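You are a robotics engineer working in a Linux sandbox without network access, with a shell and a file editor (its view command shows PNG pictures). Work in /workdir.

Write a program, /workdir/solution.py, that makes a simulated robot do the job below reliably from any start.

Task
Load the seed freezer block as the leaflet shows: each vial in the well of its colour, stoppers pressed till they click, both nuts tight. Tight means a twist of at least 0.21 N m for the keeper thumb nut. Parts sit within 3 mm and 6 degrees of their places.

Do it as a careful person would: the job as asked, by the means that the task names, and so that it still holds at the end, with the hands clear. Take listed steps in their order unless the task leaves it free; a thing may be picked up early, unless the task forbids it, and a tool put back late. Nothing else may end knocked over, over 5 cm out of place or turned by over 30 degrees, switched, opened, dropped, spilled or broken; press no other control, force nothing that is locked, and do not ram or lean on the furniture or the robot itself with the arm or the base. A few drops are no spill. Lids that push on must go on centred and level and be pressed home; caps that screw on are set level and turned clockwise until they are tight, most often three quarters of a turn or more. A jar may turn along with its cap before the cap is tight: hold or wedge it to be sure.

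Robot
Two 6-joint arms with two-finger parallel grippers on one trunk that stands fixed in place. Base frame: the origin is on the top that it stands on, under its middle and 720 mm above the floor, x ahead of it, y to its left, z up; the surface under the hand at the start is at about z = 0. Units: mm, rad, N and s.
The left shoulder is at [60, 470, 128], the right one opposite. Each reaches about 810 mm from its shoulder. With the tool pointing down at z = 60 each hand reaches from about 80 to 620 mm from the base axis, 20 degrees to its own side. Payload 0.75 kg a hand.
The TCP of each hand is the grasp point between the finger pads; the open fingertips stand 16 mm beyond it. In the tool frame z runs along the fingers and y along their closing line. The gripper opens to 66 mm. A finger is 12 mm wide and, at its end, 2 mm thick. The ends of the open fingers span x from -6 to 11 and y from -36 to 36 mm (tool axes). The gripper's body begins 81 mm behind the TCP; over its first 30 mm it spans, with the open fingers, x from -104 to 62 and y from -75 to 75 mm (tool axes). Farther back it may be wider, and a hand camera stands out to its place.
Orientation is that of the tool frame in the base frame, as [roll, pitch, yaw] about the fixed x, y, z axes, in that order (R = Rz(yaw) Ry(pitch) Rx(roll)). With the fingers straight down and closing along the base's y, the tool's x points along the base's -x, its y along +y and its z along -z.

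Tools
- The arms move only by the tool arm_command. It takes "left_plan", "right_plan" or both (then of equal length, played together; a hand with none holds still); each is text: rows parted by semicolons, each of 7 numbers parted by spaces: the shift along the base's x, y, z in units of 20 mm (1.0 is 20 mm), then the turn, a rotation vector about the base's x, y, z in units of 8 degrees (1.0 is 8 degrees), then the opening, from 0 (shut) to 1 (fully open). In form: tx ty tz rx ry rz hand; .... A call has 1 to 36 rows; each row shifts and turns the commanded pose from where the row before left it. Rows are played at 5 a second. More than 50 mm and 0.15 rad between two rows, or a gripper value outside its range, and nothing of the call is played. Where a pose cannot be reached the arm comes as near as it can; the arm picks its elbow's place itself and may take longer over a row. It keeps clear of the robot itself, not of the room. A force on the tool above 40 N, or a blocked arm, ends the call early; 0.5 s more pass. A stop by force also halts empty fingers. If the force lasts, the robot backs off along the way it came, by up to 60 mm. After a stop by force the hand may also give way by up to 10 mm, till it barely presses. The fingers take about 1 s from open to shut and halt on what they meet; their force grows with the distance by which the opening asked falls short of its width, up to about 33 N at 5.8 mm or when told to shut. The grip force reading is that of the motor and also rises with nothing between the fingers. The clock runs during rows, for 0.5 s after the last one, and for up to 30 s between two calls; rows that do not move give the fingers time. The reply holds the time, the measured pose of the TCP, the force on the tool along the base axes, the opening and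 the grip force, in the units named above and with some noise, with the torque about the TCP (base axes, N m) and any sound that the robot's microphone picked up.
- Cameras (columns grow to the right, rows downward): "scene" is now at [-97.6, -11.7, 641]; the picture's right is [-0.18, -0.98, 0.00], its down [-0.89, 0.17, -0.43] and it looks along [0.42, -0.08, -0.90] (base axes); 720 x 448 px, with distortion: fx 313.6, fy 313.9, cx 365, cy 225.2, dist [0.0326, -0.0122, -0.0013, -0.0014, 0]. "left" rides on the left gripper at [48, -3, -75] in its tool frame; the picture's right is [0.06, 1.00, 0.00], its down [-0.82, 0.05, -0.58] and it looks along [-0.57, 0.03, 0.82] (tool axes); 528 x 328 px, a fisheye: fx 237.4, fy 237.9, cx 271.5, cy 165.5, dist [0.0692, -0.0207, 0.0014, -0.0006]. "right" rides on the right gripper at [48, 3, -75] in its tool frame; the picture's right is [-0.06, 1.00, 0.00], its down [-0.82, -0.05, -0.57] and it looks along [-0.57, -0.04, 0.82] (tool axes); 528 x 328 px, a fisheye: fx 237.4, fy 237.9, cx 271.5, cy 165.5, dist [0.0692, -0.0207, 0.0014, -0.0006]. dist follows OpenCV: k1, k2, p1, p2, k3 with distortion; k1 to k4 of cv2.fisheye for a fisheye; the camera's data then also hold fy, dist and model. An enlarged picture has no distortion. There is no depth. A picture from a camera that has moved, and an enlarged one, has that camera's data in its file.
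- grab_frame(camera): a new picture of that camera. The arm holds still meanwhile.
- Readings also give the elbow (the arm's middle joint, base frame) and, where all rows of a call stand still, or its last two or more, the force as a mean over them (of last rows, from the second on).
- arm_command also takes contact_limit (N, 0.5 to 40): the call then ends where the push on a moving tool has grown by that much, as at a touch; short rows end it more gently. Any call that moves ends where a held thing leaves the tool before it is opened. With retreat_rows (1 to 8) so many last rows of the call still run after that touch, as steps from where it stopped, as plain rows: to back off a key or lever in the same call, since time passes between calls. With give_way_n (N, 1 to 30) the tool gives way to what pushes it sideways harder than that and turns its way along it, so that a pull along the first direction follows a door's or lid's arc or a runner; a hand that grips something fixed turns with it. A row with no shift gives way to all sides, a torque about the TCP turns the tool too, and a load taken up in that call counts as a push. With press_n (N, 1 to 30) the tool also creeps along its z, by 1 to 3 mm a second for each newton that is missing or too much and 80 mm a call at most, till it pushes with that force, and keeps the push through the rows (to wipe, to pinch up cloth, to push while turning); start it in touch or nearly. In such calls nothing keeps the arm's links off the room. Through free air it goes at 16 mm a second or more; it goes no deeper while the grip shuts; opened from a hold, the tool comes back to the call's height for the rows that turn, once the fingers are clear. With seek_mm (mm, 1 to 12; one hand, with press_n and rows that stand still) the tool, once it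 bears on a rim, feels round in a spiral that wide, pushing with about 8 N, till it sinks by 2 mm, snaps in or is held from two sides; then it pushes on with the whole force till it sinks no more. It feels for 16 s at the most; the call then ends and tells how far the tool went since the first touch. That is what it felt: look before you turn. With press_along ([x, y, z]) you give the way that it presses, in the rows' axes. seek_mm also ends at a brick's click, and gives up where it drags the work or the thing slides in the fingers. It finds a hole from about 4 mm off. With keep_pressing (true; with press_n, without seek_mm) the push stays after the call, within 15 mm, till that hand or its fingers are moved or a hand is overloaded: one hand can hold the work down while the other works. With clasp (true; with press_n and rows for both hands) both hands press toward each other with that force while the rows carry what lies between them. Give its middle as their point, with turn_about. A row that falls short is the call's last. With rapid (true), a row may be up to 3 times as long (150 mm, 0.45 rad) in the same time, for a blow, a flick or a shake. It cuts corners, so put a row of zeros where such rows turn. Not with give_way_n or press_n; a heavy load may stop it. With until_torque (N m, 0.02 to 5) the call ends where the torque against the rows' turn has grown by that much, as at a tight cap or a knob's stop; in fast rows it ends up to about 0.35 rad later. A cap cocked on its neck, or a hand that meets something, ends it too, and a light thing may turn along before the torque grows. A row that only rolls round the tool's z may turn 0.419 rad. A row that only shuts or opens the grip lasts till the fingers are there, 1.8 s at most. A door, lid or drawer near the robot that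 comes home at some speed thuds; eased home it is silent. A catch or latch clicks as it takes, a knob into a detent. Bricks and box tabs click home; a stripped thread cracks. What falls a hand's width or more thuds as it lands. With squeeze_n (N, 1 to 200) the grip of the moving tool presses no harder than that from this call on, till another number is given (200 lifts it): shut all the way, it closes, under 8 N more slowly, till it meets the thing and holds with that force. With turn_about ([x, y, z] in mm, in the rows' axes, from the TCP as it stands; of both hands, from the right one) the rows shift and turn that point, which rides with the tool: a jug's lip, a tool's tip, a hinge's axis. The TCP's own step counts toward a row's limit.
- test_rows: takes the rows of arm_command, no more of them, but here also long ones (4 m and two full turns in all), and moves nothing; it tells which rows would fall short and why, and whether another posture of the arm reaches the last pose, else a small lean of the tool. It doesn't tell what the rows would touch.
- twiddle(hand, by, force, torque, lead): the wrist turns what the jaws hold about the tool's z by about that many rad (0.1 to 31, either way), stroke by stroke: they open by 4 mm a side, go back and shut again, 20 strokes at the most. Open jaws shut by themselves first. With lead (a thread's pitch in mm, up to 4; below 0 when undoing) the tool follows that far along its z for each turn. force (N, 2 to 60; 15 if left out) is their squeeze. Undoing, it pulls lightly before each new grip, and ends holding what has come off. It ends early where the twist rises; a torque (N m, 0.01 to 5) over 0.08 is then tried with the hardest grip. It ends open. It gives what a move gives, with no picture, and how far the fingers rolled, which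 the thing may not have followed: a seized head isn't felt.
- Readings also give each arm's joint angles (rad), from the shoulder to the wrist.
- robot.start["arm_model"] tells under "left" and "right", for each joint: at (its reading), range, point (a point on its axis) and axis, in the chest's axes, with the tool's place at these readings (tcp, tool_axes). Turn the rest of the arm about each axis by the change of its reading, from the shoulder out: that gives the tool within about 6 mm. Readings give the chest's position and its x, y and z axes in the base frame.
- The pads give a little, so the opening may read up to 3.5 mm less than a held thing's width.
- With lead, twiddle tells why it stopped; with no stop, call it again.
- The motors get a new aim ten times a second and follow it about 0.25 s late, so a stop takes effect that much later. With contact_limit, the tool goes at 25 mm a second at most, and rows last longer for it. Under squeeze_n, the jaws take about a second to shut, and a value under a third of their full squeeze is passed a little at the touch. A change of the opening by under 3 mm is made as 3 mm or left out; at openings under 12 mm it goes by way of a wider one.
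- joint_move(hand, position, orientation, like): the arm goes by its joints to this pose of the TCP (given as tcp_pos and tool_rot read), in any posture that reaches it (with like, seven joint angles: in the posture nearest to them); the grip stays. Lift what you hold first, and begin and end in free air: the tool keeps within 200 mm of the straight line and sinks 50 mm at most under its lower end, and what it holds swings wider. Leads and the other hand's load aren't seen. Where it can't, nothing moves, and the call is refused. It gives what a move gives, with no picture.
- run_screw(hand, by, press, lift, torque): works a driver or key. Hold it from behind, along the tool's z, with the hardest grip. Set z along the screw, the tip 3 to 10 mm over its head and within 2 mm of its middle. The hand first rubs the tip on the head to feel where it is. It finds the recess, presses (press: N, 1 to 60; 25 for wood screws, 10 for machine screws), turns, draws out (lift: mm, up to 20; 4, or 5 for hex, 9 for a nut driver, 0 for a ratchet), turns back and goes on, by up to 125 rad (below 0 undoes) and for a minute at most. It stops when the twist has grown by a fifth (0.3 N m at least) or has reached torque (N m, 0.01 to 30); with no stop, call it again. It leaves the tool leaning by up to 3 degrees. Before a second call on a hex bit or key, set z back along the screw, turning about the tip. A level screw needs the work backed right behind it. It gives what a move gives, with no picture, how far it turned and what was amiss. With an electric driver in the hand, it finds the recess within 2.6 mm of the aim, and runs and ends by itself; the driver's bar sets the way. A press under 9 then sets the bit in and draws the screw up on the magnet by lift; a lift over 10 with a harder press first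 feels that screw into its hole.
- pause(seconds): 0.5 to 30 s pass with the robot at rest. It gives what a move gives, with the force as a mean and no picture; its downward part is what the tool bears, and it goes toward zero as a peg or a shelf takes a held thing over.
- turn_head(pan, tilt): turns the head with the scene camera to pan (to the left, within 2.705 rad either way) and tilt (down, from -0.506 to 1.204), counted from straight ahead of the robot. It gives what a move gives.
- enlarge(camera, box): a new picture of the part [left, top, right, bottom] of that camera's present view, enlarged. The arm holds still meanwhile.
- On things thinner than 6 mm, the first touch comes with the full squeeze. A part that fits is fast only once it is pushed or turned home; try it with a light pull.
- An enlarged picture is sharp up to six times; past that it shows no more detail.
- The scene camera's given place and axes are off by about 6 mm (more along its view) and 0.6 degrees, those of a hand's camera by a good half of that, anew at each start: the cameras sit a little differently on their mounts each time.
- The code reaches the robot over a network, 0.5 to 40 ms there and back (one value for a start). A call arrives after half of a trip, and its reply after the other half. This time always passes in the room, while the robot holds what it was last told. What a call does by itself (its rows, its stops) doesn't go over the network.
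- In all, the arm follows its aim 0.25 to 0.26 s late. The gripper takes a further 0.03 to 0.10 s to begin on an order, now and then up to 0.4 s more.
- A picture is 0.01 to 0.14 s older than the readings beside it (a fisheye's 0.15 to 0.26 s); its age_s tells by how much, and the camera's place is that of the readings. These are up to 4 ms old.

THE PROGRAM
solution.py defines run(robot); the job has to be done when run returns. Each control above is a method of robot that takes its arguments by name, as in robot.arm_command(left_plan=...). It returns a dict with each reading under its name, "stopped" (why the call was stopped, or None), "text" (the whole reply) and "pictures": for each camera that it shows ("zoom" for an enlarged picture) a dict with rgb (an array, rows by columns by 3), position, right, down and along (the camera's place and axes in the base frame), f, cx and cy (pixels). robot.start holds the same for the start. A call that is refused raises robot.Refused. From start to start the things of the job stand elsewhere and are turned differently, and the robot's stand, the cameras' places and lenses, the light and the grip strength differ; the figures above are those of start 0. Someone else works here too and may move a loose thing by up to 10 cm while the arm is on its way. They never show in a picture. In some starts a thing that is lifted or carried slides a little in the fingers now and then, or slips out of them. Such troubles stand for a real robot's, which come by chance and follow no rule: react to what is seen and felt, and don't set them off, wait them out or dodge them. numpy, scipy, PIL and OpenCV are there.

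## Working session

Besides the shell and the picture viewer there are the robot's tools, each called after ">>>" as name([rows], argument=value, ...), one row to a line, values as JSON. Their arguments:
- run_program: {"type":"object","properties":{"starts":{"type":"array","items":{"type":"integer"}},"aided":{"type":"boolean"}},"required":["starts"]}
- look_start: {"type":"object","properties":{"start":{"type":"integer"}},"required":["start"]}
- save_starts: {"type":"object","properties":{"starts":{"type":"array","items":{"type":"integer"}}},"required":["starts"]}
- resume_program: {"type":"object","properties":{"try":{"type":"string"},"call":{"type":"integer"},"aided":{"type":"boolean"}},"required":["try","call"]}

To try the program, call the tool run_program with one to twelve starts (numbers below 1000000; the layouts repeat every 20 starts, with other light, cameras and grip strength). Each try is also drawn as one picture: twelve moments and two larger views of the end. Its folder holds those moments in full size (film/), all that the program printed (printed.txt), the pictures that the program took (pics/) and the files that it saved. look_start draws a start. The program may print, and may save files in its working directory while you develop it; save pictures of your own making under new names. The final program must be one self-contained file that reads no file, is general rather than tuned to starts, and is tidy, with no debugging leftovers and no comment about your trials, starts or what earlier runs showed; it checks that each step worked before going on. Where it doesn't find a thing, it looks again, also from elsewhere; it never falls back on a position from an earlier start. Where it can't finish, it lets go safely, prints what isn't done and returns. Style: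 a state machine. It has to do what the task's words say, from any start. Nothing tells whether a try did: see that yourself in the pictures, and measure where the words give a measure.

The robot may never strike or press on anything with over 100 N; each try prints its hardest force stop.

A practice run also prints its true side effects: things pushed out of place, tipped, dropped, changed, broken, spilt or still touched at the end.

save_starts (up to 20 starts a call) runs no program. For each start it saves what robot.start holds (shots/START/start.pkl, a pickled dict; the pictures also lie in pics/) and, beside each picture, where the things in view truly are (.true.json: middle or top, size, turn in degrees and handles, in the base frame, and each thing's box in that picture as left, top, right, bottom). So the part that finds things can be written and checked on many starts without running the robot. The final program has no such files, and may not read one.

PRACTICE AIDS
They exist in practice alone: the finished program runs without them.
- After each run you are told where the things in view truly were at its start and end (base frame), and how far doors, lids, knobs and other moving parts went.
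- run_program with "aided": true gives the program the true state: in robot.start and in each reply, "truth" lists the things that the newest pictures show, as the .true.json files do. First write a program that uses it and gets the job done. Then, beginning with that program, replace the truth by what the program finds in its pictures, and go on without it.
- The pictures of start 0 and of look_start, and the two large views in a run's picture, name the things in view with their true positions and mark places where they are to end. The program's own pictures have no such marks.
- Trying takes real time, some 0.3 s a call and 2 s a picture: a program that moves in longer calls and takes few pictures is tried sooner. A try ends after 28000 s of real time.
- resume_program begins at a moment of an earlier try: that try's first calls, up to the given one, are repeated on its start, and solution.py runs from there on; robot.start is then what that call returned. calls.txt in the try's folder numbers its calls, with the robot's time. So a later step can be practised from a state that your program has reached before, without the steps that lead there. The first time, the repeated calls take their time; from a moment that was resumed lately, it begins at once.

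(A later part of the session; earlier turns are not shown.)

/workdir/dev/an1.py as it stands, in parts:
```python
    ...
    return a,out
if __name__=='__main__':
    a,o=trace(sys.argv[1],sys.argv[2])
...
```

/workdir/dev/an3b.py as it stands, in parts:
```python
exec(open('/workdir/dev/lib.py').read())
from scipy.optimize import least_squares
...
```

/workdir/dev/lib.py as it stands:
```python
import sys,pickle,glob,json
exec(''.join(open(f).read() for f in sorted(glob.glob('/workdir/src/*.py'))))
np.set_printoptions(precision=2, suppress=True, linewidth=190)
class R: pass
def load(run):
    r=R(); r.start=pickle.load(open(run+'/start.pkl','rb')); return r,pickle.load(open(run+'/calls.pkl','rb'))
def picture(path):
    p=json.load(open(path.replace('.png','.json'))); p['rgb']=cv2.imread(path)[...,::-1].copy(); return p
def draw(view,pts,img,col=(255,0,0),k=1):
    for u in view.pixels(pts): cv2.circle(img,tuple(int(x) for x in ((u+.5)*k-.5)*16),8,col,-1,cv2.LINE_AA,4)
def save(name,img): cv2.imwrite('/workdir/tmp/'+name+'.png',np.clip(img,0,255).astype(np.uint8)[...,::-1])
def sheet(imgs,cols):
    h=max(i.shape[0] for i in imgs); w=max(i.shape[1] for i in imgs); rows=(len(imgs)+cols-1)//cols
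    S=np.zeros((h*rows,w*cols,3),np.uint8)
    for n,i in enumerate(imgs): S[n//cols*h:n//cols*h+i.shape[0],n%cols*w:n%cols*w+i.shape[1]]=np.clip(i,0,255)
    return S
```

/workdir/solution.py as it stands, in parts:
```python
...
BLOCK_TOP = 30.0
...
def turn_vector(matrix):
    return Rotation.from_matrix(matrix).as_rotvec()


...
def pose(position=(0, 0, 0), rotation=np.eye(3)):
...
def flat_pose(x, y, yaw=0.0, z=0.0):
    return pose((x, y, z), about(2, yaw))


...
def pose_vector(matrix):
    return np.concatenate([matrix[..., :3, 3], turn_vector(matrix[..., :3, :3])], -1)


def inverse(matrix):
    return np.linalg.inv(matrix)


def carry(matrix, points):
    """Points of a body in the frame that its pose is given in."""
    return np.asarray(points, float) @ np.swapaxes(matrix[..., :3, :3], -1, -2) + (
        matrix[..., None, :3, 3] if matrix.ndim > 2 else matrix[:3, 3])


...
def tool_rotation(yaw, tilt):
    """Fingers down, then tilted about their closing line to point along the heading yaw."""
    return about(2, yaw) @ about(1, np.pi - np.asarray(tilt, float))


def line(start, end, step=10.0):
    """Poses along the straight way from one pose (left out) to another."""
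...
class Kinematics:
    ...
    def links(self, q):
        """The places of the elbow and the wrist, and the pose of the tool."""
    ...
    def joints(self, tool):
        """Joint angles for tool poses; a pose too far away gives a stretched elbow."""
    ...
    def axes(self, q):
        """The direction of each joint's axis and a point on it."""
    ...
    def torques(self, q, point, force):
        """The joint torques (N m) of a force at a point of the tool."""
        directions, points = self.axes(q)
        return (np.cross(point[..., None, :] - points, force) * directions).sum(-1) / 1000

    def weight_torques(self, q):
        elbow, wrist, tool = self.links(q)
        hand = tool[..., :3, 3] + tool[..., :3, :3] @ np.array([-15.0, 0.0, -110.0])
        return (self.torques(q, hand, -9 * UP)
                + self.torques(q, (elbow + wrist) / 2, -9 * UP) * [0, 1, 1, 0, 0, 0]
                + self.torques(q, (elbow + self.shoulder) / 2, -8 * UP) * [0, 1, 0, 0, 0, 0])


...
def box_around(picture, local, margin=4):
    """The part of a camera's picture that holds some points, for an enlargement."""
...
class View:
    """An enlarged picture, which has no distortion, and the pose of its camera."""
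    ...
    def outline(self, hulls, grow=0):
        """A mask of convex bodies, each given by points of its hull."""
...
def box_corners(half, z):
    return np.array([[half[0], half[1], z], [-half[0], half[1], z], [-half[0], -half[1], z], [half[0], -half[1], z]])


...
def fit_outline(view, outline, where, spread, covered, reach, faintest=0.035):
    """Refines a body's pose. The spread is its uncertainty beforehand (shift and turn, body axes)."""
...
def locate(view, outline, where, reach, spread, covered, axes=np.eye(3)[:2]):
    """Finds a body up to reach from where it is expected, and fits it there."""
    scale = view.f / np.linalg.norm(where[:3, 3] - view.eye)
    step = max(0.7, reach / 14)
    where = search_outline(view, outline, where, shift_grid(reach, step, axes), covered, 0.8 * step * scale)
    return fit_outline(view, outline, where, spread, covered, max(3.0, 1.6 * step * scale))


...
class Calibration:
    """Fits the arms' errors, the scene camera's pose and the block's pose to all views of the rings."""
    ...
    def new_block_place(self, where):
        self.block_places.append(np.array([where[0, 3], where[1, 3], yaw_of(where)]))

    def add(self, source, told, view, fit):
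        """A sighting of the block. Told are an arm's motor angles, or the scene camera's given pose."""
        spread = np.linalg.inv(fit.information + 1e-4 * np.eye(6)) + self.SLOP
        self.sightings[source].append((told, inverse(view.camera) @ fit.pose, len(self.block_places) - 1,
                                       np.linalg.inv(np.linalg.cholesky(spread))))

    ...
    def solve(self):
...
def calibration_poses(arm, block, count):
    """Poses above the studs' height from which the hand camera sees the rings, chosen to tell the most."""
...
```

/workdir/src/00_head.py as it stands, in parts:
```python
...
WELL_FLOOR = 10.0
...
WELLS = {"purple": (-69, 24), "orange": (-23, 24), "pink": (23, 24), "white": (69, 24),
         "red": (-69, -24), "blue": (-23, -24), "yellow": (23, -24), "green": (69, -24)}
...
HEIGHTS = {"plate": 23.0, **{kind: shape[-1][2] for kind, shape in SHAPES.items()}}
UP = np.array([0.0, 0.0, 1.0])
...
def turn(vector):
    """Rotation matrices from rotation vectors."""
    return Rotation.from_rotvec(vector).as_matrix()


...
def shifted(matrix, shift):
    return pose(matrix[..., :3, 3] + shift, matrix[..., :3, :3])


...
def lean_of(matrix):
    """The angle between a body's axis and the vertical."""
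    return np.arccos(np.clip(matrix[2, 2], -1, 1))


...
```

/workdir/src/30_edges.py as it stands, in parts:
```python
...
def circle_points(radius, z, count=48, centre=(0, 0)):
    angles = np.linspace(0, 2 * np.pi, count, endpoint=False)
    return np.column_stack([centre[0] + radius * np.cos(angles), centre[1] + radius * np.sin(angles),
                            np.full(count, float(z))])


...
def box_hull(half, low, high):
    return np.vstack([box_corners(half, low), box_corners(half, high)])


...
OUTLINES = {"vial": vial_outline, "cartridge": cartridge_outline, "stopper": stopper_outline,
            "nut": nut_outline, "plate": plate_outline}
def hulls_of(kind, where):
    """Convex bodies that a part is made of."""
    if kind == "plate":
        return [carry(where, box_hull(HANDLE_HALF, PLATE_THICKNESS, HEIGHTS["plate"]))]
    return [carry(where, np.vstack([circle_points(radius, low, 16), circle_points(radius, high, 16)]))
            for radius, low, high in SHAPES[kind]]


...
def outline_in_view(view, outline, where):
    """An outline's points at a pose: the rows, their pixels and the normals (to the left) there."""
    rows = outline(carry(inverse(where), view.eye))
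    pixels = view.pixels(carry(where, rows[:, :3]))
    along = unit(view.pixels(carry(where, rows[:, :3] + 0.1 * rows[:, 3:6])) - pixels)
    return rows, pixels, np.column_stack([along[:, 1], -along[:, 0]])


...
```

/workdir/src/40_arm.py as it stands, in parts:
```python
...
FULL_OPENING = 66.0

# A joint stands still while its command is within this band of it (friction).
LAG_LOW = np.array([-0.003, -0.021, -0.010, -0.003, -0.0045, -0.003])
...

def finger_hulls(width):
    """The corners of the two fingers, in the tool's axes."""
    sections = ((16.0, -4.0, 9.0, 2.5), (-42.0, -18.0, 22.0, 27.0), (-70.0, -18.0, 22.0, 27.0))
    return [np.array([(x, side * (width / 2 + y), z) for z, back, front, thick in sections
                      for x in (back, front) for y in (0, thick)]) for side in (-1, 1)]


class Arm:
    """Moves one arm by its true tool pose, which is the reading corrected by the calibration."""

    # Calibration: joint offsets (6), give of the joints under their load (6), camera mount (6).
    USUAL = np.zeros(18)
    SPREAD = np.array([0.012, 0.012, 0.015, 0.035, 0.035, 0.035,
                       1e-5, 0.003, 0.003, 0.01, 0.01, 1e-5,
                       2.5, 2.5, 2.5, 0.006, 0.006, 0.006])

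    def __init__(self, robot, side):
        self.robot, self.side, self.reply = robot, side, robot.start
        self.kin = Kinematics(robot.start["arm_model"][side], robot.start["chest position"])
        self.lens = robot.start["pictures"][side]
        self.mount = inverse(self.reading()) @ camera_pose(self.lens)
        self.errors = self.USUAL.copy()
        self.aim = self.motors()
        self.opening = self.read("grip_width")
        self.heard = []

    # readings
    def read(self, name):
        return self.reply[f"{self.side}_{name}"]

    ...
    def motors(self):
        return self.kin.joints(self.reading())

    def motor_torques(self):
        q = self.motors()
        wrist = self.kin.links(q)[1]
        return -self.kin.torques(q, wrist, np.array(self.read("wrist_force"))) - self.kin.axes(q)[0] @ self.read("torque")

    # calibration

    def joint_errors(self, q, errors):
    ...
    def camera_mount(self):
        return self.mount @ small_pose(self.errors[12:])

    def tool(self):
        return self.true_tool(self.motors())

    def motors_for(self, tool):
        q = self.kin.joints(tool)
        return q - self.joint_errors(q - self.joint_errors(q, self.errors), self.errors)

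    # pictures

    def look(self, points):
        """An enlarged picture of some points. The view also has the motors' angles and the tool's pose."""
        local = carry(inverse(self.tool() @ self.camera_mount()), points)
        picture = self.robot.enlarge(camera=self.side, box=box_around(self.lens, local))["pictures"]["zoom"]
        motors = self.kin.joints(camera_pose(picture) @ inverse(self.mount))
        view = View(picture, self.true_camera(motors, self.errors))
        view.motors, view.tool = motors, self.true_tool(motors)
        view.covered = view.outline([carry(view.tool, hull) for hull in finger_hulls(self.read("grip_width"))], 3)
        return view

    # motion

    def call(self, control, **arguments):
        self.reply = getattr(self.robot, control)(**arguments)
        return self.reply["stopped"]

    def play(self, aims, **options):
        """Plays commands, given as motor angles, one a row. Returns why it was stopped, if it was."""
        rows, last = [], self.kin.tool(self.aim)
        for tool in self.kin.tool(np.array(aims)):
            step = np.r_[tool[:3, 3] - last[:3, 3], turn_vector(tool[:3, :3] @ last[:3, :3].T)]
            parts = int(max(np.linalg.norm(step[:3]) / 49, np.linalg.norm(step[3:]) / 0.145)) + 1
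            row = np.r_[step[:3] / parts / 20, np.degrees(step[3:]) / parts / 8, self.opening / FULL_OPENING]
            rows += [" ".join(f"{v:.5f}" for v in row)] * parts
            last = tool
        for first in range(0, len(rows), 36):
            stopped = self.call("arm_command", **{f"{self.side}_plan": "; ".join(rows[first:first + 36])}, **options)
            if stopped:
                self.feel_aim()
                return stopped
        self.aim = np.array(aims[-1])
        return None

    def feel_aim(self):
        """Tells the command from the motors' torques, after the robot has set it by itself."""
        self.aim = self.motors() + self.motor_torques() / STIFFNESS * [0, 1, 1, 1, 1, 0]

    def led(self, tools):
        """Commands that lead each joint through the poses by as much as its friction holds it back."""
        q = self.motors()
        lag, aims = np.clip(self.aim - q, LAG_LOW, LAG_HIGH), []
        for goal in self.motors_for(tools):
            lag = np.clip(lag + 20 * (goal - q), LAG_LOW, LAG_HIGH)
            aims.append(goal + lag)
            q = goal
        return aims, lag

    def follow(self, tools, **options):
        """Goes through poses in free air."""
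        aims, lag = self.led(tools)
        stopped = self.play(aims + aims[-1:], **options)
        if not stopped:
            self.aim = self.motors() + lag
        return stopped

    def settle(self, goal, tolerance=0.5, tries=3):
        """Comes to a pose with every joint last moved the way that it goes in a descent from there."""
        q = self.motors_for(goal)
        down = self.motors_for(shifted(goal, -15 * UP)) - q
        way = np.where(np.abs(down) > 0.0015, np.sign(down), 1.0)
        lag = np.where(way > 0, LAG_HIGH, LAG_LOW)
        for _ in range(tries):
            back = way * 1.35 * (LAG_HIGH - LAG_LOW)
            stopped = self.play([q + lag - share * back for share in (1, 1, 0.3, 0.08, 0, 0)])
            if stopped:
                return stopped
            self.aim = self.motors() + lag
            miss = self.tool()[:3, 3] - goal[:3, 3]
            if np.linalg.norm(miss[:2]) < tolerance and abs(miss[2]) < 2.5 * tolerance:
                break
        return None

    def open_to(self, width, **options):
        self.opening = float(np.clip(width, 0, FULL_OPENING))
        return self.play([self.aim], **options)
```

```bash
cd /workdir && python3 - <<'EOF'
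import re
s=open('src/40_arm.py').read()
a=s.index("# A joint stands still"); b=s.index("def finger_hulls")
s=s[:a]+'''# The joints are springs with dry friction, which grows with the weight that they bear.
STIFFNESS = np.array([150.0, 140.0, 215.0, 40.0, 90.0, 18.0])    # N m / rad
FRICTION = np.array([0.45, 1.4, 1.55, 0.1, 0.4, 0.05])           # N m
FRICTION_SHARE = np.array([0.0, 0.16, 0.0, 0.0, 0.0, 0.0])
UNDERRATED = np.array([0.0, 0.08, 0.0, 0.0, 0.0, 0.0])           # of the weight, what shows in the readings
SAG = np.array([0.0, 0.0028, 0.0016, 0.0, 0.0, 0.0])             # rad / N m of weight


'''+s[b:]
s=s.replace('''    USUAL = np.zeros(18)
''','''    USUAL = np.r_[np.zeros(9), 0.004, 0.0055, np.zeros(7)]
''').replace("1e-5, 0.003, 0.003, 0.01, 0.01, 1e-5,","1e-5, 0.001, 0.002, 0.004, 0.004, 1e-5,")
s=s.replace('''        self.aim = self.motors()
        self.opening''','''        self.opening''')
s=s.replace('''    def motor_torques(self):
        q = self.motors()
        wrist = self.kin.links(q)[1]
        return -self.kin.torques(q, wrist, np.array(self.read("wrist_force"))) - self.kin.axes(q)[0] @ self.read("torque")
''','''    def motor_torques(self):
        """What the motors give beyond holding the arm's weight."""
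        q = self.motors()
        wrist = self.kin.links(q)[1]
        return (UNDERRATED * self.kin.weight_torques(q) - self.kin.axes(q)[0] @ self.read("torque")
                - self.kin.torques(q, wrist, np.array(self.read("wrist_force"))))
''')
a=s.index("    # pictures")
s=s[:a]+'''    # pictures

    def look(self, points):
        """An enlarged picture of some points."""
        tool = self.tool()
        camera = tool @ self.camera_mount()
        box = box_around(self.lens, carry(inverse(camera), points))
        view = View(self.robot.enlarge(camera=self.side, box=box)["pictures"]["zoom"], camera)
        view.covered = view.outline([carry(tool, hull) for hull in finger_hulls(self.read("grip_width"))], 3)
        return view

    # motion

    def call(self, control, **arguments):
        self.reply = getattr(self.robot, control)(**arguments)
        return self.reply["stopped"]

    def friction(self, q):
        return FRICTION + FRICTION_SHARE * np.abs(self.kin.weight_torques(q))

    def command(self, q, torques):
        """The commanded joint angles with which the motors give these torques at these angles."""
        return q + torques / STIFFNESS - SAG * self.kin.weight_torques(q)

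    def play(self, commands, **options):
        """Plays commanded joint angles, one set a row. Returns why it was stopped, if it was."""
        rows, last = [], self.kin.tool(self.command(self.motors(), self.motor_torques()))
        for tool in self.kin.tool(np.array(commands)):
            step = np.r_[tool[:3, 3] - last[:3, 3], turn_vector(tool[:3, :3] @ last[:3, :3].T)]
            parts = int(max(np.linalg.norm(step[:3]) / 49, np.linalg.norm(step[3:]) / 0.145)) + 1
            row = np.r_[step[:3] / parts / 20, np.degrees(step[3:]) / parts / 8, self.opening / FULL_OPENING]
            rows += [" ".join(f"{v:.5f}" for v in row)] * parts
            last = tool
        for first in range(0, len(rows), 36):
            stopped = self.call("arm_command", **{f"{self.side}_plan": "; ".join(rows[first:first + 36])}, **options)
            if stopped:
                return stopped
        return None

    def follow(self, tools, push=(0, 0, 0), **options):
        """Goes through poses, leading each joint by as much as its friction holds it back.

        The tool is to push with the given forces (one for all poses, or one for each).
        """
        q, drag, commands = self.motors(), self.motor_torques(), []
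        for goal, tool, force in zip(self.motors_for(tools), tools, np.broadcast_to(push, (len(tools), 3))):
            drag = np.clip(drag + 12 * STIFFNESS * (goal - q), -self.friction(goal), self.friction(goal))
            commands.append(self.command(goal, drag + self.kin.torques(goal, tool[:3, 3], force)))
            q = goal
        return self.play(commands + commands[-1:], **options)

    def move(self, goal, step=12.0, **options):
        return self.follow(line(self.tool(), goal, step), **options)

    def settle(self, goal, sideways=0.5, upright=1.5, point=(0, 0, 0), tries=5):
        """Brings a point of the tool to where it is at the goal."""
        for _ in range(tries):
            miss = carry(self.tool(), point) - carry(goal, point)
            if np.linalg.norm(miss[:2]) < sideways and abs(miss[2]) < upright:
                break
            self.move(goal, 8.0)

    def wait(self, rows=1, **options):
        """Keeps the command, while the fingers go to their opening."""
        plan = "; ".join([f"0 0 0 0 0 0 {self.opening / FULL_OPENING:.4f}"] * rows)
        return self.call("arm_command", **{f"{self.side}_plan": plan}, **options)

    def open_to(self, width, rows=1, **options):
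        self.opening = float(np.clip(width, 0, FULL_OPENING))
        return self.wait(rows, **options)


'''
open('src/40_arm.py','w').write(s)
EOF
cat > dev/hooks.py <<'EOF'
# ---- development only
import pickle as _pickle, time as _time, base64 as _b64, zlib as _zlib, io as _io
np.set_printoptions(precision=2, suppress=True, linewidth=170)
_LOG=[]; _SPY=[None]; _STATE=None
def dbg(*a):
    with open('dbg.txt','a') as f: print('[%d]'%(_SPY[0].n if _SPY[0] else 0),*a,file=f)
class Spy:
    def __init__(s,r): s._r=r; s.start=r.start; s.Refused=r.Refused; s.n=0; s.truth=r.start.get('truth'); s.t=0; _SPY[0]=s
    def __getattr__(s,name):
        fn=getattr(s._r,name)
        def call(**k):
            r=fn(**k); s.n+=1
            if r.get('truth'): s.truth=r['truth']
            s.t=r.get('t',s.t)
            _LOG.append((s.n,name,k,{a:v for a,v in r.items() if a!='pictures'}))
            if r.get('stopped'): dbg('STOPPED',name,r['stopped'])
            return r
        return call
class _P(_pickle.Pickler):
    def persistent_id(s,o):
        if isinstance(o,Spy): return 'robot'
        if isinstance(o,type) and o.__name__ in globals() and globals()[o.__name__] is o and o.__module__==Spy.__module__: return 'class '+o.__name__
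    def reducer_override(s,o):
        if type(o).__module__==Spy.__module__ and not isinstance(o,(type,Spy)) and hasattr(o,'__dict__') and not callable(o): return (_new,(type(o).__name__,),o.__dict__)
        return NotImplemented
def _new(name): return object.__new__(globals()[name])
class _P(_pickle.Pickler):
    def persistent_id(s,o):
        if isinstance(o,Spy): return 'robot'
        if o is _new: return 'new'
        if isinstance(o,np.ndarray) and o.dtype==np.uint8 and o.ndim==3: return ('img',o.shape)
    def reducer_override(s,o):
        if type(o).__name__ in globals() and globals()[type(o).__name__] is type(o) and type(o).__module__==Spy.__module__: return (_new,(type(o).__name__,),o.__dict__)
        return NotImplemented
class _U(_pickle.Unpickler):
    def persistent_load(s,i): return _SPY[0] if i=='robot' else _new if i=='new' else np.zeros(i[1],np.uint8)
def checkpoint(name,obj):
    with open('ck_%s_%d.pkl'%(name,_SPY[0].n),'wb') as f: _P(f).dump((_SPY[0].n,obj))
def restore():
    n,obj=_U(_io.BytesIO(_zlib.decompress(_b64.b64decode(_STATE)))).load(); _SPY[0].n=n; return obj
def save_log(r):
    _pickle.dump(_LOG,open('calls.pkl','wb')); _pickle.dump(r.start,open('start.pkl','wb'))
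def keep(name,view,**k):
    _pickle.dump(dict(f=view.f,centre=view.centre,camera=view.camera,rgb=view.rgb.astype(np.uint8),covered=view.covered,**k),open('v_%03d_%s.pkl'%(_SPY[0].n,name),'wb'))
def joint_line(arm,tool,step=0.09):
    q0,q1=arm.kin.joints(arm.tool()),arm.kin.joints(tool)
    n=int(np.ceil((np.abs(q1-q0)*[1.4,1.4,1.2,1,1,0.8]).max()/step))+1
    return arm.kin.tool(q0+np.arange(1,n+1)[:,None]/n*(q1-q0))
def park(arm):
    return arm.follow(joint_line(arm,pose((290,arm.kin.shoulder[1],230),tool_rotation(0,0))))
def true_block(robot):
    b=[t for t in robot.truth if 'block' in t['name']][0]; return flat_pose(*b['centre'][:2],np.radians(b['yaw']))
def ring_points(block): return carry(block,box_corners((100,55),BLOCK_TOP))
def sight(arm,cal,reach=30):
    v=arm.look(ring_points(cal.block))
    f=locate(v,block_outline,cal.block,reach,[10,10,10,.07,.07,.07],v.covered)
    f=fit_outline(v,block_outline,f.pose,[10,10,10,.07,.07,.07],v.covered,4)
    return v,f
def pv(T): return pose_vector(T)*[1,1,1,57.3,57.3,57.3]
EOF
cat > build.sh <<'EOF'
#!/bin/bash
# usage: build.sh [experiment.py [checkpoint.pkl]]
cd /workdir; cat src/*.py > solution.py
if [ -n "$1" ]; then cat dev/hooks.py "$1" >> solution.py; fi
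if [ -n "$2" ]; then python3 -c "
import zlib,base64,sys
print('_STATE=%r'%base64.b64encode(zlib.compress(open('$2','rb').read())).decode())" >> solution.py; fi
python3 -m py_compile solution.py
EOF
cat > dev/e3.py <<'EOF'
def run(robot):
    robot=Spy(robot); arms=[Arm(robot,s) for s in('left','right')]; cal=Calibration(arms)
    cal.new_block_place(true_block(robot)); T0=robot.truth
    for a in arms: park(a)
    for a in arms:
        for T in calibration_poses(a,cal.block,8):
            st=a.follow(joint_line(a,T)); miss=a.tool()[:3,3]-T[:3,3]
            v,f=sight(a,cal)
            dbg(a.side,st,'miss',miss,'blk',pv(inverse(cal.block)@f.pose),'%.2f'%f.share,f.count)
            if f.share>.6: cal.add(a,a.motors(),v,f); cal.solve()
        park(a); dbg(a.errors*([57]*6+[1000]*6+[1]*3+[57]*3))
    checkpoint('cal',(arms,cal,T0))
    a=arms[1]
    for r in (540,560,575,585,595,585,575,560,540):
        G=pose(a.kin.shoulder*[1,1,0]+[r,0,100],tool_rotation(0,0)); st=a.move(G,20)
        dbg(r,st,a.tool()[:3,3]-G[:3,3],a.motors(),a.read('wrist_force'),a.motor_torques())
    rng=np.random.default_rng(0)
    for i in range(6):
        G=pose(a.kin.shoulder*[1,1,0]+[520,0,100]+rng.normal(size=3)*8,tool_rotation(0,0))
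        for k in range(3): a.move(G,8); dbg(i,a.tool()[:3,3]-G[:3,3])
    save_log(robot)
EOF
./build.sh dev/e3.py
```

```text
(no output)
```

>>> run_program(starts=[1], aided=true)

```text
start 1: the program ran to its end; ended at 106 s after 64 calls; force stops 0; side effects: none; picture: runs/011_start1/film.png
truly, at the start (base frame, mm): seed freezer block middle [292.0, 41.0, 50.0], turned -79.0 degrees; seed vial middle [66.0, 309.0, 31.0], turned 163.0 degrees; seed vial middle [466.0, 238.0, 31.0], turned 131.0 degrees; seed vial middle [383.0, 329.0, 31.0], turned 84.0 degrees; seed vial middle [433.0, 141.0, 31.0], turned -2.0 degrees; seed vial middle [143.0, 160.0, 31.0], turned -109.0 degrees; seed vial middle [445.0, 187.0, 31.0], turned 68.0 degrees; seed vial middle [264.0, 487.0, 31.0], turned 171.0 degrees; silica gel cartridge middle [429.0, 66.0, 36.0], turned -144.0 degrees; keeper plate middle [431.0, -99.0, 12.0], turned 89.0 degrees; stopper middle [118.0, 72.0, 10.0], turned -9.0 degrees; stopper middle [289.0, -370.0, 10.0], turned 23.0 degrees; stopper middle [23.0, -311.0, 10.0], turned -18.0 degrees; stopper middle [289.0, -204.0, 10.0], turned -128.0 degrees; stopper middle [292.0, -307.0, 10.0], turned -174.0 degrees; stopper middle [129.0, -205.0, 10.0], turned 106.0 degrees
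truly, at the end (base frame, mm): seed freezer block middle [292.0, 41.0, 50.0], turned -79.0 degrees; seed vial middle [66.0, 309.0, 31.0], turned 163.0 degrees; seed vial middle [466.0, 238.0, 31.0], turned 131.0 degrees; seed vial middle [383.0, 329.0, 31.0], turned 84.0 degrees; seed vial middle [433.0, 141.0, 31.0], turned -2.0 degrees; seed vial middle [143.0, 160.0, 31.0], turned -109.0 degrees; seed vial middle [445.0, 187.0, 31.0], turned 68.0 degrees; seed vial middle [264.0, 487.0, 31.0], turned 171.0 degrees; silica gel cartridge middle [429.0, 66.0, 36.0], turned -144.0 degrees; keeper plate middle [431.0, -99.0, 12.0], turned 89.0 degrees; stopper middle [118.0, 72.0, 10.0], turned -9.0 degrees; stopper middle [289.0, -370.0, 10.0], turned 23.0 degrees; stopper middle [23.0, -311.0, 10.0], turned -18.0 degrees; stopper middle [289.0, -204.0, 10.0], turned -128.0 degrees; stopper middle [292.0, -307.0, 10.0], turned -174.0 degrees; stopper middle [129.0, -205.0, 10.0], turned 106.0 degrees
```

```bash
cd /workdir && cat runs/011_start1/dbg.txt | tr -s ' '; ls runs/011_start1; tail -3 runs/011_start1/calls.txt | cut -c1-200
```

```text
[4] left None miss [ 2.35 -1.81 -1.77] blk [-6.08 -7. 1.2 -1.77 -0.28 1.19] 0.94 320
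[6] left None miss [-1.55 -0.14 0.98] blk [ 0.08 -0.1 -3.16 0.24 -0.38 -0.27] 0.97 294
[8] left None miss [ 0.17 0.28 -0.5 ] blk [-1.54 2.47 0.02 0.18 0.29 -0.2 ] 1.00 351
[10] left None miss [ 0.09 -0.34 2.01] blk [ 0.26 0.6 0.28 -0.27 0.02 0.04] 0.96 347
[12] left None miss [ 0.34 -0.39 1.57] blk [ 0.9 -1.64 0.15 -0.19 0.01 -0.03] 0.98 377
[14] left None miss [-0.02 0.89 -1.12] blk [-0.39 0.74 0.07 0.1 -0.07 -0.1 ] 0.97 374
[16] left None miss [ 0.42 -0.08 -1.71] blk [-0.68 -0.03 1.07 0.04 0.02 0.06] 0.98 329
[18] left None miss [0.99 0.42 1.64] blk [-0.36 -0.36 -0.47 0.13 -0.06 0.07] 1.00 374
[19] [ 0. 0.26 0.03 1.43 -0.37 0.56 0. 0.24 -0.66 2. 8.77 0. -4.55 -1.57 -1.9 -0.12 -0.15 -0. ]
[22] right None miss [ 1.29 -0.98 -3.11] blk [ 5.24 -0.33 -5.78 -0.46 -0.46 -0.26] 0.99 379
[24] right None miss [-1.88 -1.87 1.31] blk [-0.75 -1.07 0.2 0.04 0.18 0.25] 0.98 378
[26] right None miss [ 0.72 -0.6 -2.42] blk [ 5.15 2.35 0.09 -0.01 -0.19 -0.24] 1.00 362
[28] right None miss [1.86 2.51 3.05] blk [-1.17 -0.88 0.45 -0.14 0.51 0.24] 1.00 384
[30] right None miss [-0.19 -0.49 0.16] blk [ 1.06 0.53 -0.56 -0.03 0.03 -0.03] 0.98 369
[32] right None miss [ 0.32 -0.8 -0.24] blk [-0.88 0.79 0.16 0.11 0.32 -0.01] 1.00 364
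[34] right None miss [-2.7 1.18 -2.86] blk [ 0.01 0.63 0.47 -0.15 0.05 -0.11] 1.00 228
[36] right None miss [0.9 0.04 2.05] blk [ 0.8 -0.64 -0.16 -0.39 -0.02 -0.1 ] 1.00 217
[37] [ 0.27 0.46 -0.27 -0.59 -0.8 0.38 0. -0.21 -0.51 6.82 3.84 -0. 2.23 5.31 -3.49 -0.39 0.14 0.07]
[38] 540 None [-1.44 0.17 1.25] [-0. 0.89 0.74 0.01 1.52 -0.01] [-24.3, 1.2, -4.2] [-0.52 3.01 -1.43 0. 0.28 -0.08]
[39] 560 None [-0.25 0.17 0.77] [-0. 1.01 0.52 0.01 1.63 0. ] [-23.7, 1.1, -3.6] [-0.56 3.17 -0.53 -0. 0.27 0. ]
[40] 575 None [0.42 0.27 2.92] [-0. 1.13 0.29 0.01 1.73 -0. ] [-29.5, 0.8, -4.7] [-0.37 3.63 0.26 0.07 0.31 -0.03]
[41] 585 None [-4.03 0.54 0.1 ] [-0.01 1.26 0.04 0.02 1.85 -0.01] [-0.7, 0.6, 3.0] [-0.33 2.5 0.72 0.08 -0.2 -0.02]
[42] 595 None [-12.52 -0.56 -6.98] [-0.01 1.26 0.07 0.01 1.83 -0.01] [-8.5, -0.8, -1.5] [ 0.47 1.7 0.5 -0.13 0.32 0.02]
[43] 585 None [-3.25 1.06 -4.29] [-0. 1.27 0.03 0.01 1.85 -0. ] [1.2, 0.6, 1.0] [-0.39 0.93 -0.1 -0.02 -0.29 0.04]
[44] 575 None [ 1.66 1.29 -2.34] [-0. 1.17 0.24 0.01 1.76 -0.01] [32.2, -0.4, 2.4] [ 0.28 -3.61 -1.22 0.11 -0.31 -0.08]
[45] 560 None [-1.46 -1.17 -6.1 ] [-0.01 1.02 0.53 0.02 1.62 -0.01] [32.7, 1.1, 2.9] [-0.76 -3.33 0.36 0.09 -0.29 -0.05]
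[46] 540 None [-1.55 0.98 -3.49] [-0. 0.9 0.74 0.01 1.53 0. ] [28.1, -0.6, 1.7] [ 0.25 -3.42 0.76 -0.1 -0.32 0.04]
[47] 0 [-0.93 0.75 -3.55]
[48] 0 [ 1.66 -0.98 0.68]
[49] 0 [-2.01 -1.27 -0.72]
[50] 1 [ 0.04 -0.67 -0.7 ]
[51] 1 [ 0.04 -0.96 -0.19]
[52] 1 [-0.17 1.24 2.79]
[53] 2 [ 1.17 -0.89 1.7 ]
[54] 2 [ 0.48 -1.27 -0.09]
[55] 2 [-0.93 1.12 -1.52]
[56] 3 [ 0.86 -1.01 0.09]
[57] 3 [-0.83 -0.51 -1.9 ]
[58] 3 [-0.23 0.49 2.3 ]
[59] 4 [-0.92 0.06 -1.52]
[60] 4 [ 0.46 1.45 -1.5 ]
[61] 4 [-0.42 0.25 1.3 ]
[62] 5 [-0.82 -1.74 0.04]
[63] 5 [0.97 2.01 0.32]
[64] 5 [ 0.08 -1.02 0.97]
calls.pkl
calls.txt
ck_cal_37.pkl
dbg.txt
film
film.png
pics
printed.txt
solution.py
start.pkl
62 104.4 s arm_command
63 105.4 s arm_command
64 106.3 s arm_command
```

```bash
cd /workdir && python3 - <<'EOF'
s=open('src/40_arm.py').read()
a=s.index("    def friction(self, q):"); b=s.index("    def move(self, goal")
s=s[:a]+'''    def friction(self, q):
        return FRICTION + FRICTION_SHARE * np.abs(self.kin.weight_torques(q))

    def command(self, q, torques):
        """The commanded joint angles with which the motors give these torques at these angles."""
        return q + torques / STIFFNESS - SAG * self.kin.weight_torques(q)

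    def drag(self):
        """The part of the springs' torques that friction can bear."""
        q = self.motors()
        return np.clip((self.aim - self.command(q, 0)) * STIFFNESS, -self.friction(q), self.friction(q))

    def feel_aim(self):
        """Tells the command from the motors' torques, after the robot has set it by itself."""
        self.aim = self.command(self.motors(), self.motor_torques())

    def play(self, commands, **options):
        """Plays commanded joint angles, one set a row. Returns why it was stopped, if it was."""
        rows, last = [], self.kin.tool(self.aim)
        for tool in self.kin.tool(np.array(commands)):
            step = np.r_[tool[:3, 3] - last[:3, 3], turn_vector(tool[:3, :3] @ last[:3, :3].T)]
            parts = int(max(np.linalg.norm(step[:3]) / 49, np.linalg.norm(step[3:]) / 0.145)) + 1
            row = np.r_[step[:3] / parts / 20, np.degrees(step[3:]) / parts / 8, self.opening / FULL_OPENING]
            rows += [" ".join(f"{v:.5f}" for v in row)] * parts
            last = tool
        for first in range(0, len(rows), 36):
            stopped = self.call("arm_command", **{f"{self.side}_plan": "; ".join(rows[first:first + 36])}, **options)
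            if stopped:
                self.feel_aim()
                return stopped
        self.aim = np.array(commands[-1])
        return None

    def follow(self, tools, push=None, **options):
        """Goes through poses, leading each joint by as much as its friction holds it back.

        Without push the way is free. With it, the tool may bear on something, with these
        forces (one for all poses, or one for each).
        """
        q, drag, commands = self.motors(), self.drag(), []
        forces = np.broadcast_to(0.0 if push is None else push, (len(tools), 3))
        for goal, tool, force in zip(self.motors_for(tools), tools, forces):
            drag = np.clip(drag + 8 * STIFFNESS * (goal - q), -self.friction(goal), self.friction(goal))
            commands.append(self.command(goal, drag + self.kin.torques(goal, tool[:3, 3], force)))
            q = goal
        stopped = self.play(commands + commands[-1:], **options)
        if push is None and not stopped:
            self.aim = self.command(self.motors(), self.drag())
        return stopped

'''+s[b:]
s=s.replace("FRICTION = np.array([0.45, 1.4, 1.55, 0.1, 0.4, 0.05]) ","FRICTION = np.array([0.38, 1.2, 1.3, 0.085, 0.33, 0.04])").replace("0.0, 0.16, 0.0","0.0, 0.15, 0.0")
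s=s.replace('''        self.heard = []
''','''        self.feel_aim()
''')
open('src/40_arm.py','w').write(s)
EOF
cat > dev/e4.py <<'EOF'
def part_points(kind,where,m=14):
    return carry(where,box_hull((14+m,14+m),-m/2,HEIGHTS[kind]+m/2))
def see(a,kind,where,reach,spread,name):
    v=a.look(part_points(kind,where,reach))
    f=locate(v,OUTLINES[kind],where,reach,spread,v.covered)
    keep(name,v,where=where,fit=f.pose,kind=kind,tool=a.tool(),width=a.read('grip_width')); dbg(name,pv(inverse(where)@f.pose),'%.2f'%f.share,f.count)
    return f
def heading(a,p): return np.arctan2(*(p-a.kin.shoulder)[1::-1])
def run(robot):
    robot=Spy(robot); arms,cal,T0=restore()
    for a in arms: a.feel_aim()
    a=arms[0]
    rng=np.random.default_rng(0)
    for i in range(5):
        G=pose(a.kin.shoulder*[1,1,0]+[480,0,160]+rng.normal(size=3)*8,tool_rotation(0,0))
        for k in range(3): a.move(G,20); dbg(i,a.tool()[:3,3]-G[:3,3])
    for kind,xy,zt,a in (('vial',(383,329),52,arms[0]),('stopper',(289,-204),20,arms[1])):
        W=flat_pose(*xy); R=tool_rotation(heading(a,W[:3,3]),0)
        H=pose(W[:3,3]+(HEIGHTS[kind]+35)*UP,R)
        a.follow(joint_line(a,shifted(H,60*UP))); a.move(H)
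        f=see(a,kind,W,12,[10,10,2,.01,.01,.001],kind+'_hover'); W=flat_pose(*f.pose[:2,3])
        a.open_to(46)
        G=pose(W[:3,3]+zt*UP,R); a.move(shifted(G,6*UP),8); a.settle(G,.8,1.2); dbg('grasp miss',a.tool()[:3,3]-G[:3,3])
        f=see(a,kind,W,5,[10,10,2,.01,.01,.001],kind+'_near'); W=f.pose
        a.open_to(0,2); dbg('shut',a.read('grip_width'),a.read('grip_force'),a.reply['text'][-200:])
        f=see(a,kind,W,5,[10,10,2,.01,.01,.001],kind+'_shut'); held=inverse(a.tool())@f.pose; dbg('held',pv(held))
        a.move(shifted(a.tool(),130*UP),20); dbg('up',a.read('grip_width'),a.read('grip_force'))
        f=see(a,kind,a.tool()@held,5,[3,3,3,.05,.05,.001],kind+'_held'); a.held=inverse(a.tool())@f.pose; dbg('held',pv(a.held))
    checkpoint('held',(arms,cal,T0))
    save_log(robot)
EOF
./build.sh dev/e4.py runs/011_start1/ck_cal_37.pkl
```

```text
(no output)
```

>>> resume_program(try="011_start1", call=37, aided=true)

```text
start 1: the program ran to its end; ended at 122 s after 43 calls; force stops 0; side effects: freezer vial yellow is still touched; freezer bung is still touched; picture: runs/012_start1/film.png
truly, at the start (base frame, mm): seed freezer block middle [292.0, 41.0, 50.0], turned -79.0 degrees; seed vial middle [66.0, 309.0, 31.0], turned 163.0 degrees; seed vial middle [466.0, 238.0, 31.0], turned 131.0 degrees; seed vial middle [383.0, 329.0, 31.0], turned 84.0 degrees; seed vial middle [433.0, 141.0, 31.0], turned -2.0 degrees; seed vial middle [143.0, 160.0, 31.0], turned -109.0 degrees; seed vial middle [445.0, 187.0, 31.0], turned 68.0 degrees; seed vial middle [264.0, 487.0, 31.0], turned 171.0 degrees; silica gel cartridge middle [429.0, 66.0, 36.0], turned -144.0 degrees; keeper plate middle [431.0, -99.0, 12.0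], turned 89.0 degrees; stopper middle [118.0, 72.0, 10.0], turned -9.0 degrees; stopper middle [289.0, -370.0, 10.0], turned 23.0 degrees; stopper middle [23.0, -311.0, 10.0], turned -18.0 degrees; stopper middle [289.0, -204.0, 10.0], turned -128.0 degrees; stopper middle [292.0, -307.0, 10.0], turned -174.0 degrees; stopper middle [129.0, -205.0, 10.0], turned 106.0 degrees
truly, at the end (base frame, mm): seed freezer block middle [292.0, 41.0, 50.0], turned -79.0 degrees; seed vial middle [66.0, 309.0, 31.0], turned 163.0 degrees; seed vial middle [466.0, 238.0, 31.0], turned 131.0 degrees; seed vial middle [384.0, 329.0, 163.0], turned 84.0 degrees; seed vial middle [433.0, 141.0, 31.0], turned -2.0 degrees; seed vial middle [143.0, 160.0, 31.0], turned -109.0 degrees; seed vial middle [445.0, 187.0, 31.0], turned 68.0 degrees; seed vial middle [264.0, 487.0, 31.0], turned 171.0 degrees; silica gel cartridge middle [429.0, 66.0, 36.0], turned -144.0 degrees; keeper plate middle [431.0, -99.0, 12.0], turned 89.0 degrees; stopper middle [118.0, 72.0, 10.0], turned -9.0 degrees; stopper middle [289.0, -370.0, 10.0], turned 23.0 degrees; stopper middle [23.0, -311.0, 10.0], turned -18.0 degrees; stopper middle [290.0, -203.0, 140.0], turned -128.0 degrees; stopper middle [292.0, -307.0, 10.0], turned -174.0 degrees; stopper middle [129.0, -205.0, 10.0], turned 106.0 degrees
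```

```bash
cd /workdir && ls runs | tail -2; cat runs/012*/dbg.txt | tr -s ' '
```

```text
011_start1
012_start1
[38] 0 [ 0.32 1.22 -1.13]
[39] 0 [ 0.52 0.22 -0.75]
[40] 0 [ 0.22 0.22 -0.94]
[41] 1 [0.31 0.23 0.39]
[42] 1 [-0.18 -1.08 -0.3 ]
[43] 1 [ 0.1 -0.57 -1.11]
[44] 2 [-1.23 -1.02 -1.17]
[45] 2 [ 0.58 1.07 -0.23]
[46] 2 [ 0.78 1.07 -0.13]
[47] 3 [ 1.3 -0.34 -0.57]
[48] 3 [-0.6 -0.43 -0.06]
[49] 3 [-0.8 -0.13 0.05]
[50] 4 [ 0.08 -1.05 0.55]
[51] 4 [-0.24 0.66 -0.06]
[52] 4 [-0.15 0.07 0.21]
[55] vial_hover [ 2.77 1.73 -0.44 0.07 0.19 0. ] 0.98 111
[61] grasp miss [-0.36 0.07 0.41]
[62] vial_near [ 0.45 0.1 -0.44 0.01 0.23 0. ] 1.00 112
[63] shut 22.4 30.8 424.9]
left joints allow a turn about the tool's z of: [2.967, -2.967]
chest position: [0.3, 0.1, 127.8]
chest axes: [[1.0, 0.0, 0.0], [0.0, 1.0, 0.0], [0.0, 0.0, 1.0]]
head pan, tilt: [0.058, 1.093]
[64] vial_shut [-0.12 0.62 0.08 -0.12 0.09 0. ] 1.00 62
[64] held [ -0.52 -0.4 52.81 -36.65 -175.83 -0.73]
[65] up 22.4 31.0
[66] vial_held [-0.05 -0.05 0.05 -0.04 0.01 0. ] 0.98 61
[66] held [ -0.49 -0.46 52.76 -36.65 -175.83 -0.8 ]
[69] stopper_hover [ 3.39 0.56 -2.46 -0.03 0.1 0. ] 1.00 120
[75] grasp miss [-0.07 0.34 -0.25]
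[76] stopper_near [ 0.27 0.37 -1.69 0.02 0.1 0. ] 0.98 118
[77] shut 23.2 30.6 409.0]
right joints allow a turn about the tool's z of: [2.967, -2.967]
chest position: [0.3, 0.1, 127.8]
chest axes: [[1.0, 0.0, 0.0], [0.0, 1.0, 0.0], [0.0, 0.0, 1.0]]
head pan, tilt: [0.058, 1.093]
[78] stopper_shut [ 1.03 1.13 -1.43 0.16 -0.03 0. ] 0.96 72
[78] held [ -0. -0.02 22.99 74.81 -163.51 0.12]
[79] up 23.2 30.7
[80] stopper_held [ 0.04 0.09 -0.07 0.26 -0. -0. ] 0.95 72
[80] held [ -0.1 0.01 23.06 74.86 -163.61 0.49]
```

```bash
cd /workdir && cat > dev/show.py <<'EOF'
exec(open('/workdir/dev/lib.py').read())
def loadview(f):
    d=pickle.load(open(f,'rb')); v=object.__new__(View); v.rgb=d['rgb'].astype(np.float32); v.f=d['f']; v.centre=d['centre']; v.camera=d['camera']; v.covered=d['covered']; v.size=np.array(v.rgb.shape[1::-1]); return v,d
def overlay(f,size=400):
    v,d=loadview(f); k=size/v.size[0]; img=cv2.resize(d['rgb'],None,fx=k,fy=k,interpolation=cv2.INTER_AREA if k<1 else cv2.INTER_CUBIC)
    img=(255*(img/255.)**.7).astype(np.uint8)
    cs,_=cv2.findContours(cv2.resize(v.covered,img.shape[1::-1],interpolation=cv2.INTER_NEAREST),cv2.RETR_LIST,cv2.CHAIN_APPROX_SIMPLE); cv2.drawContours(img,cs,-1,(255,255,0),1)
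    if 'fit' in d:
        o=OUTLINES.get(d['kind'],block_outline); rows,px,n=outline_in_view(v,o,d['fit']); draw(v,carry(d['fit'],rows[:,:3]),img,(255,0,0),k)
    for P in d.get('marks',[]): draw(v,P,img,(0,255,255),k)
    cv2.putText(img,f.split('/')[-1][2:-4],(3,14),0,.45,(255,255,255),1)
    return img
if __name__=='__main__':
    size,cols=int(sys.argv[1]),int(sys.argv[2])
    save('a',sheet([overlay(f,size) for f in sys.argv[3:]],cols))
EOF
python3 dev/show.py 400 4 runs/012_start1/v_*.pkl
```

```text
(no output)
```

View /workdir/tmp/a.png

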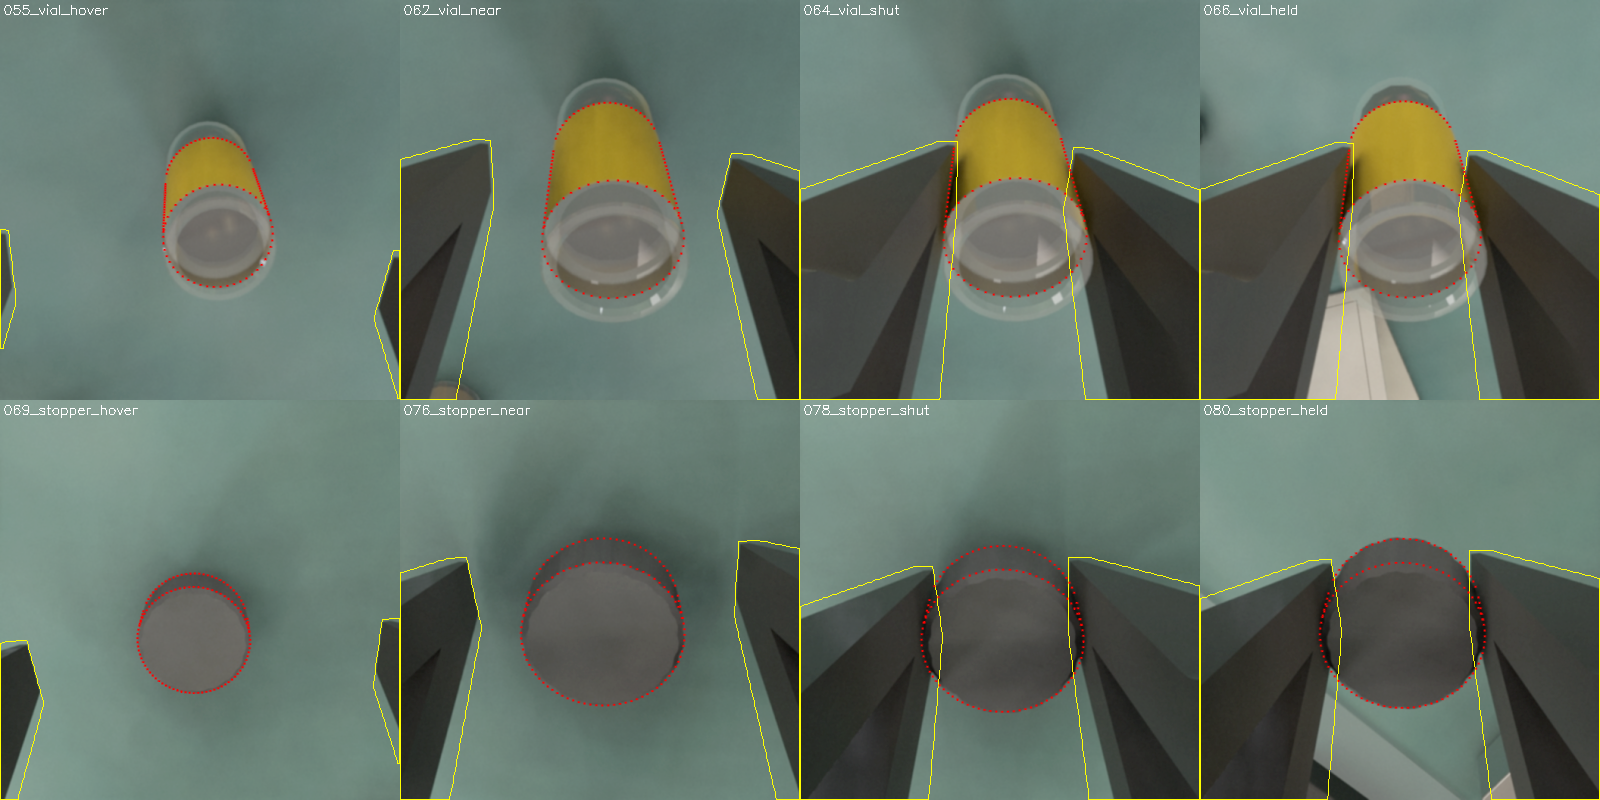

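```bash
cd /workdir && ls runs/012_start1 | grep ck; head -2 runs/012_start1/calls.txt; tail -2 runs/012_start1/calls.txt
python3 - <<'EOF'
s=open('/workdir/dev/e4.py').read()
open('/workdir/dev/hooks.py','a').write(s[:s.index('def run')])
EOF
cat > dev/e5.py <<'EOF'
def state(a,tag,blk,target):
    P=a.tool()@a.held; dbg(tag,'bottom-target',P[:3,3]-target,'lean %.1f'%np.degrees(lean_of(P)),'F',a.read('wrist_force'),'w',a.read('grip_width'),[k for k in a.reply if 'sound' in k or 'heard' in k],[l for l in a.reply['text'].split('\n') if not l.startswith(('left','right','chest','head','t:'))])
def run(robot):
    robot=Spy(robot); arms,cal,T0=restore()
    a=arms[0]; blk=cal.block
    seat=carry(blk,(*WELLS['yellow'],BLOCK_TOP)); R=tool_rotation(heading(a,seat),0)
    def goal(p,a):
        R0=tool_rotation(heading(a,seat),0); ax=R0@a.held[:3,2]; R1=turn(np.cross(ax,UP))@R0
        return pose(p-R1@a.held[:3,3],R1)
    a.follow(joint_line(a,goal(seat+100*UP,a))); a.move(goal(seat+15*UP,a))
    v=a.look(np.vstack([ring_points(blk),part_points('vial',a.tool()@a.held,3)]))
    cov=v.covered|v.outline(hulls_of('vial',a.tool()@a.held@pose((0,0,0)))+[carry(a.tool()@a.held,circle_points(13,62,16))],4)
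    f=locate(v,block_outline,blk,5,[3,3,3,.02,.02,.02],cov); dbg('blk',pv(inverse(blk)@f.pose),f.share,f.count); blk=f.pose
    keep('hover',v,fit=f.pose,kind='block')
    g=locate(v,vial_outline,a.tool()@a.held,3,[3,3,3,.05,.05,.001],v.covered); dbg('held in wide',pv(inverse(a.tool()@a.held)@g.pose),g.share)
    seat=carry(blk,(*WELLS['yellow'],BLOCK_TOP))
    for off in ((0,0),(1,0),(0,1.6),(-2.2,0),(0,-3),(0,0)):
        o=np.r_[off,0]
        a.move(goal(seat+o+8*UP,a)); a.settle(goal(seat+o+4*UP,a),.5,1.5,a.held[:3,3]); state(a,'above %s'%(off,),blk,seat)
        a.follow(line(a.tool(),goal(seat+o-10*UP,a),3),push=(0,0,0)); state(a,'   down',blk,seat)
    a.follow(line(a.tool(),goal(seat-22*UP,a),4),push=(0,0,-2)); state(a,'   home',blk,seat)
    see(a,'vial',a.tool()@a.held,3,[3,3,3,.05,.05,.001],'vial_home')
    a.open_to(34); state(a,'   open',blk,seat)
    a.move(shifted(a.tool(),40*UP),8); see(a,'vial',pose(seat-20*UP),3,[3,3,3,.05,.05,.001],'vial_left')
    a.move(shifted(a.tool(),90*UP),25); park(a)
    a=arms[1]; blk=cal.block; seat=carry(blk,(*WELLS['yellow'],WELL_FLOOR+62))
    a.follow(joint_line(a,goal(seat+70*UP,a))); a.move(goal(seat+15*UP,a))
    v=a.look(np.vstack([ring_points(blk),part_points('stopper',a.tool()@a.held,3)]))
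    cov=v.covered|v.outline(hulls_of('stopper',a.tool()@a.held)+hulls_of('vial',pose(seat-62*UP)),4)
    f=locate(v,block_outline,blk,5,[3,3,3,.02,.02,.02],cov); dbg('blk',pv(inverse(blk)@f.pose),f.share,f.count); blk=f.pose
    keep('hover',v,fit=f.pose,kind='block'); seat=carry(blk,(*WELLS['yellow'],WELL_FLOOR+62))
    checkpoint('stop',(arms,cal,T0,seat))
    for off in ((0,0),(1,0),(0,1.6),(-2.2,0),(0,-3),(0,0)):
        o=np.r_[off,0]
        a.move(goal(seat+o+8*UP,a)); a.settle(goal(seat+o+4*UP,a),.5,1.5,a.held[:3,3]); state(a,'above %s'%(off,),blk,seat)
        a.follow(line(a.tool(),goal(seat+o-9*UP,a),3),push=(0,0,0)); state(a,'   down',blk,seat)
    for F in (3,6,9,12,15,18,21,24,27):
        a.follow([goal(seat-9*UP,a)]*2,push=(0,0,-F)); state(a,'push %d'%F,blk,seat)
    a.follow([a.tool()]*2,push=(0,0,0)); state(a,'relax',blk,seat)
    see(a,'stopper',a.tool()@a.held,3,[3,3,3,.05,.05,.001],'stopper_home')
    a.open_to(36); a.move(shifted(a.tool(),40*UP),8); see(a,'stopper',pose(seat-9*UP),3,[3,3,3,.05,.05,.001],'stopper_left')
    save_log(robot)
EOF
./build.sh dev/e5.py runs/012_start1/ck_held_80.pkl
```

```text
ck_held_80.pkl
1 4.0 s arm_command
2 7.7 s arm_command
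79 122.0 s arm_command
80 122.1 s enlarge
```

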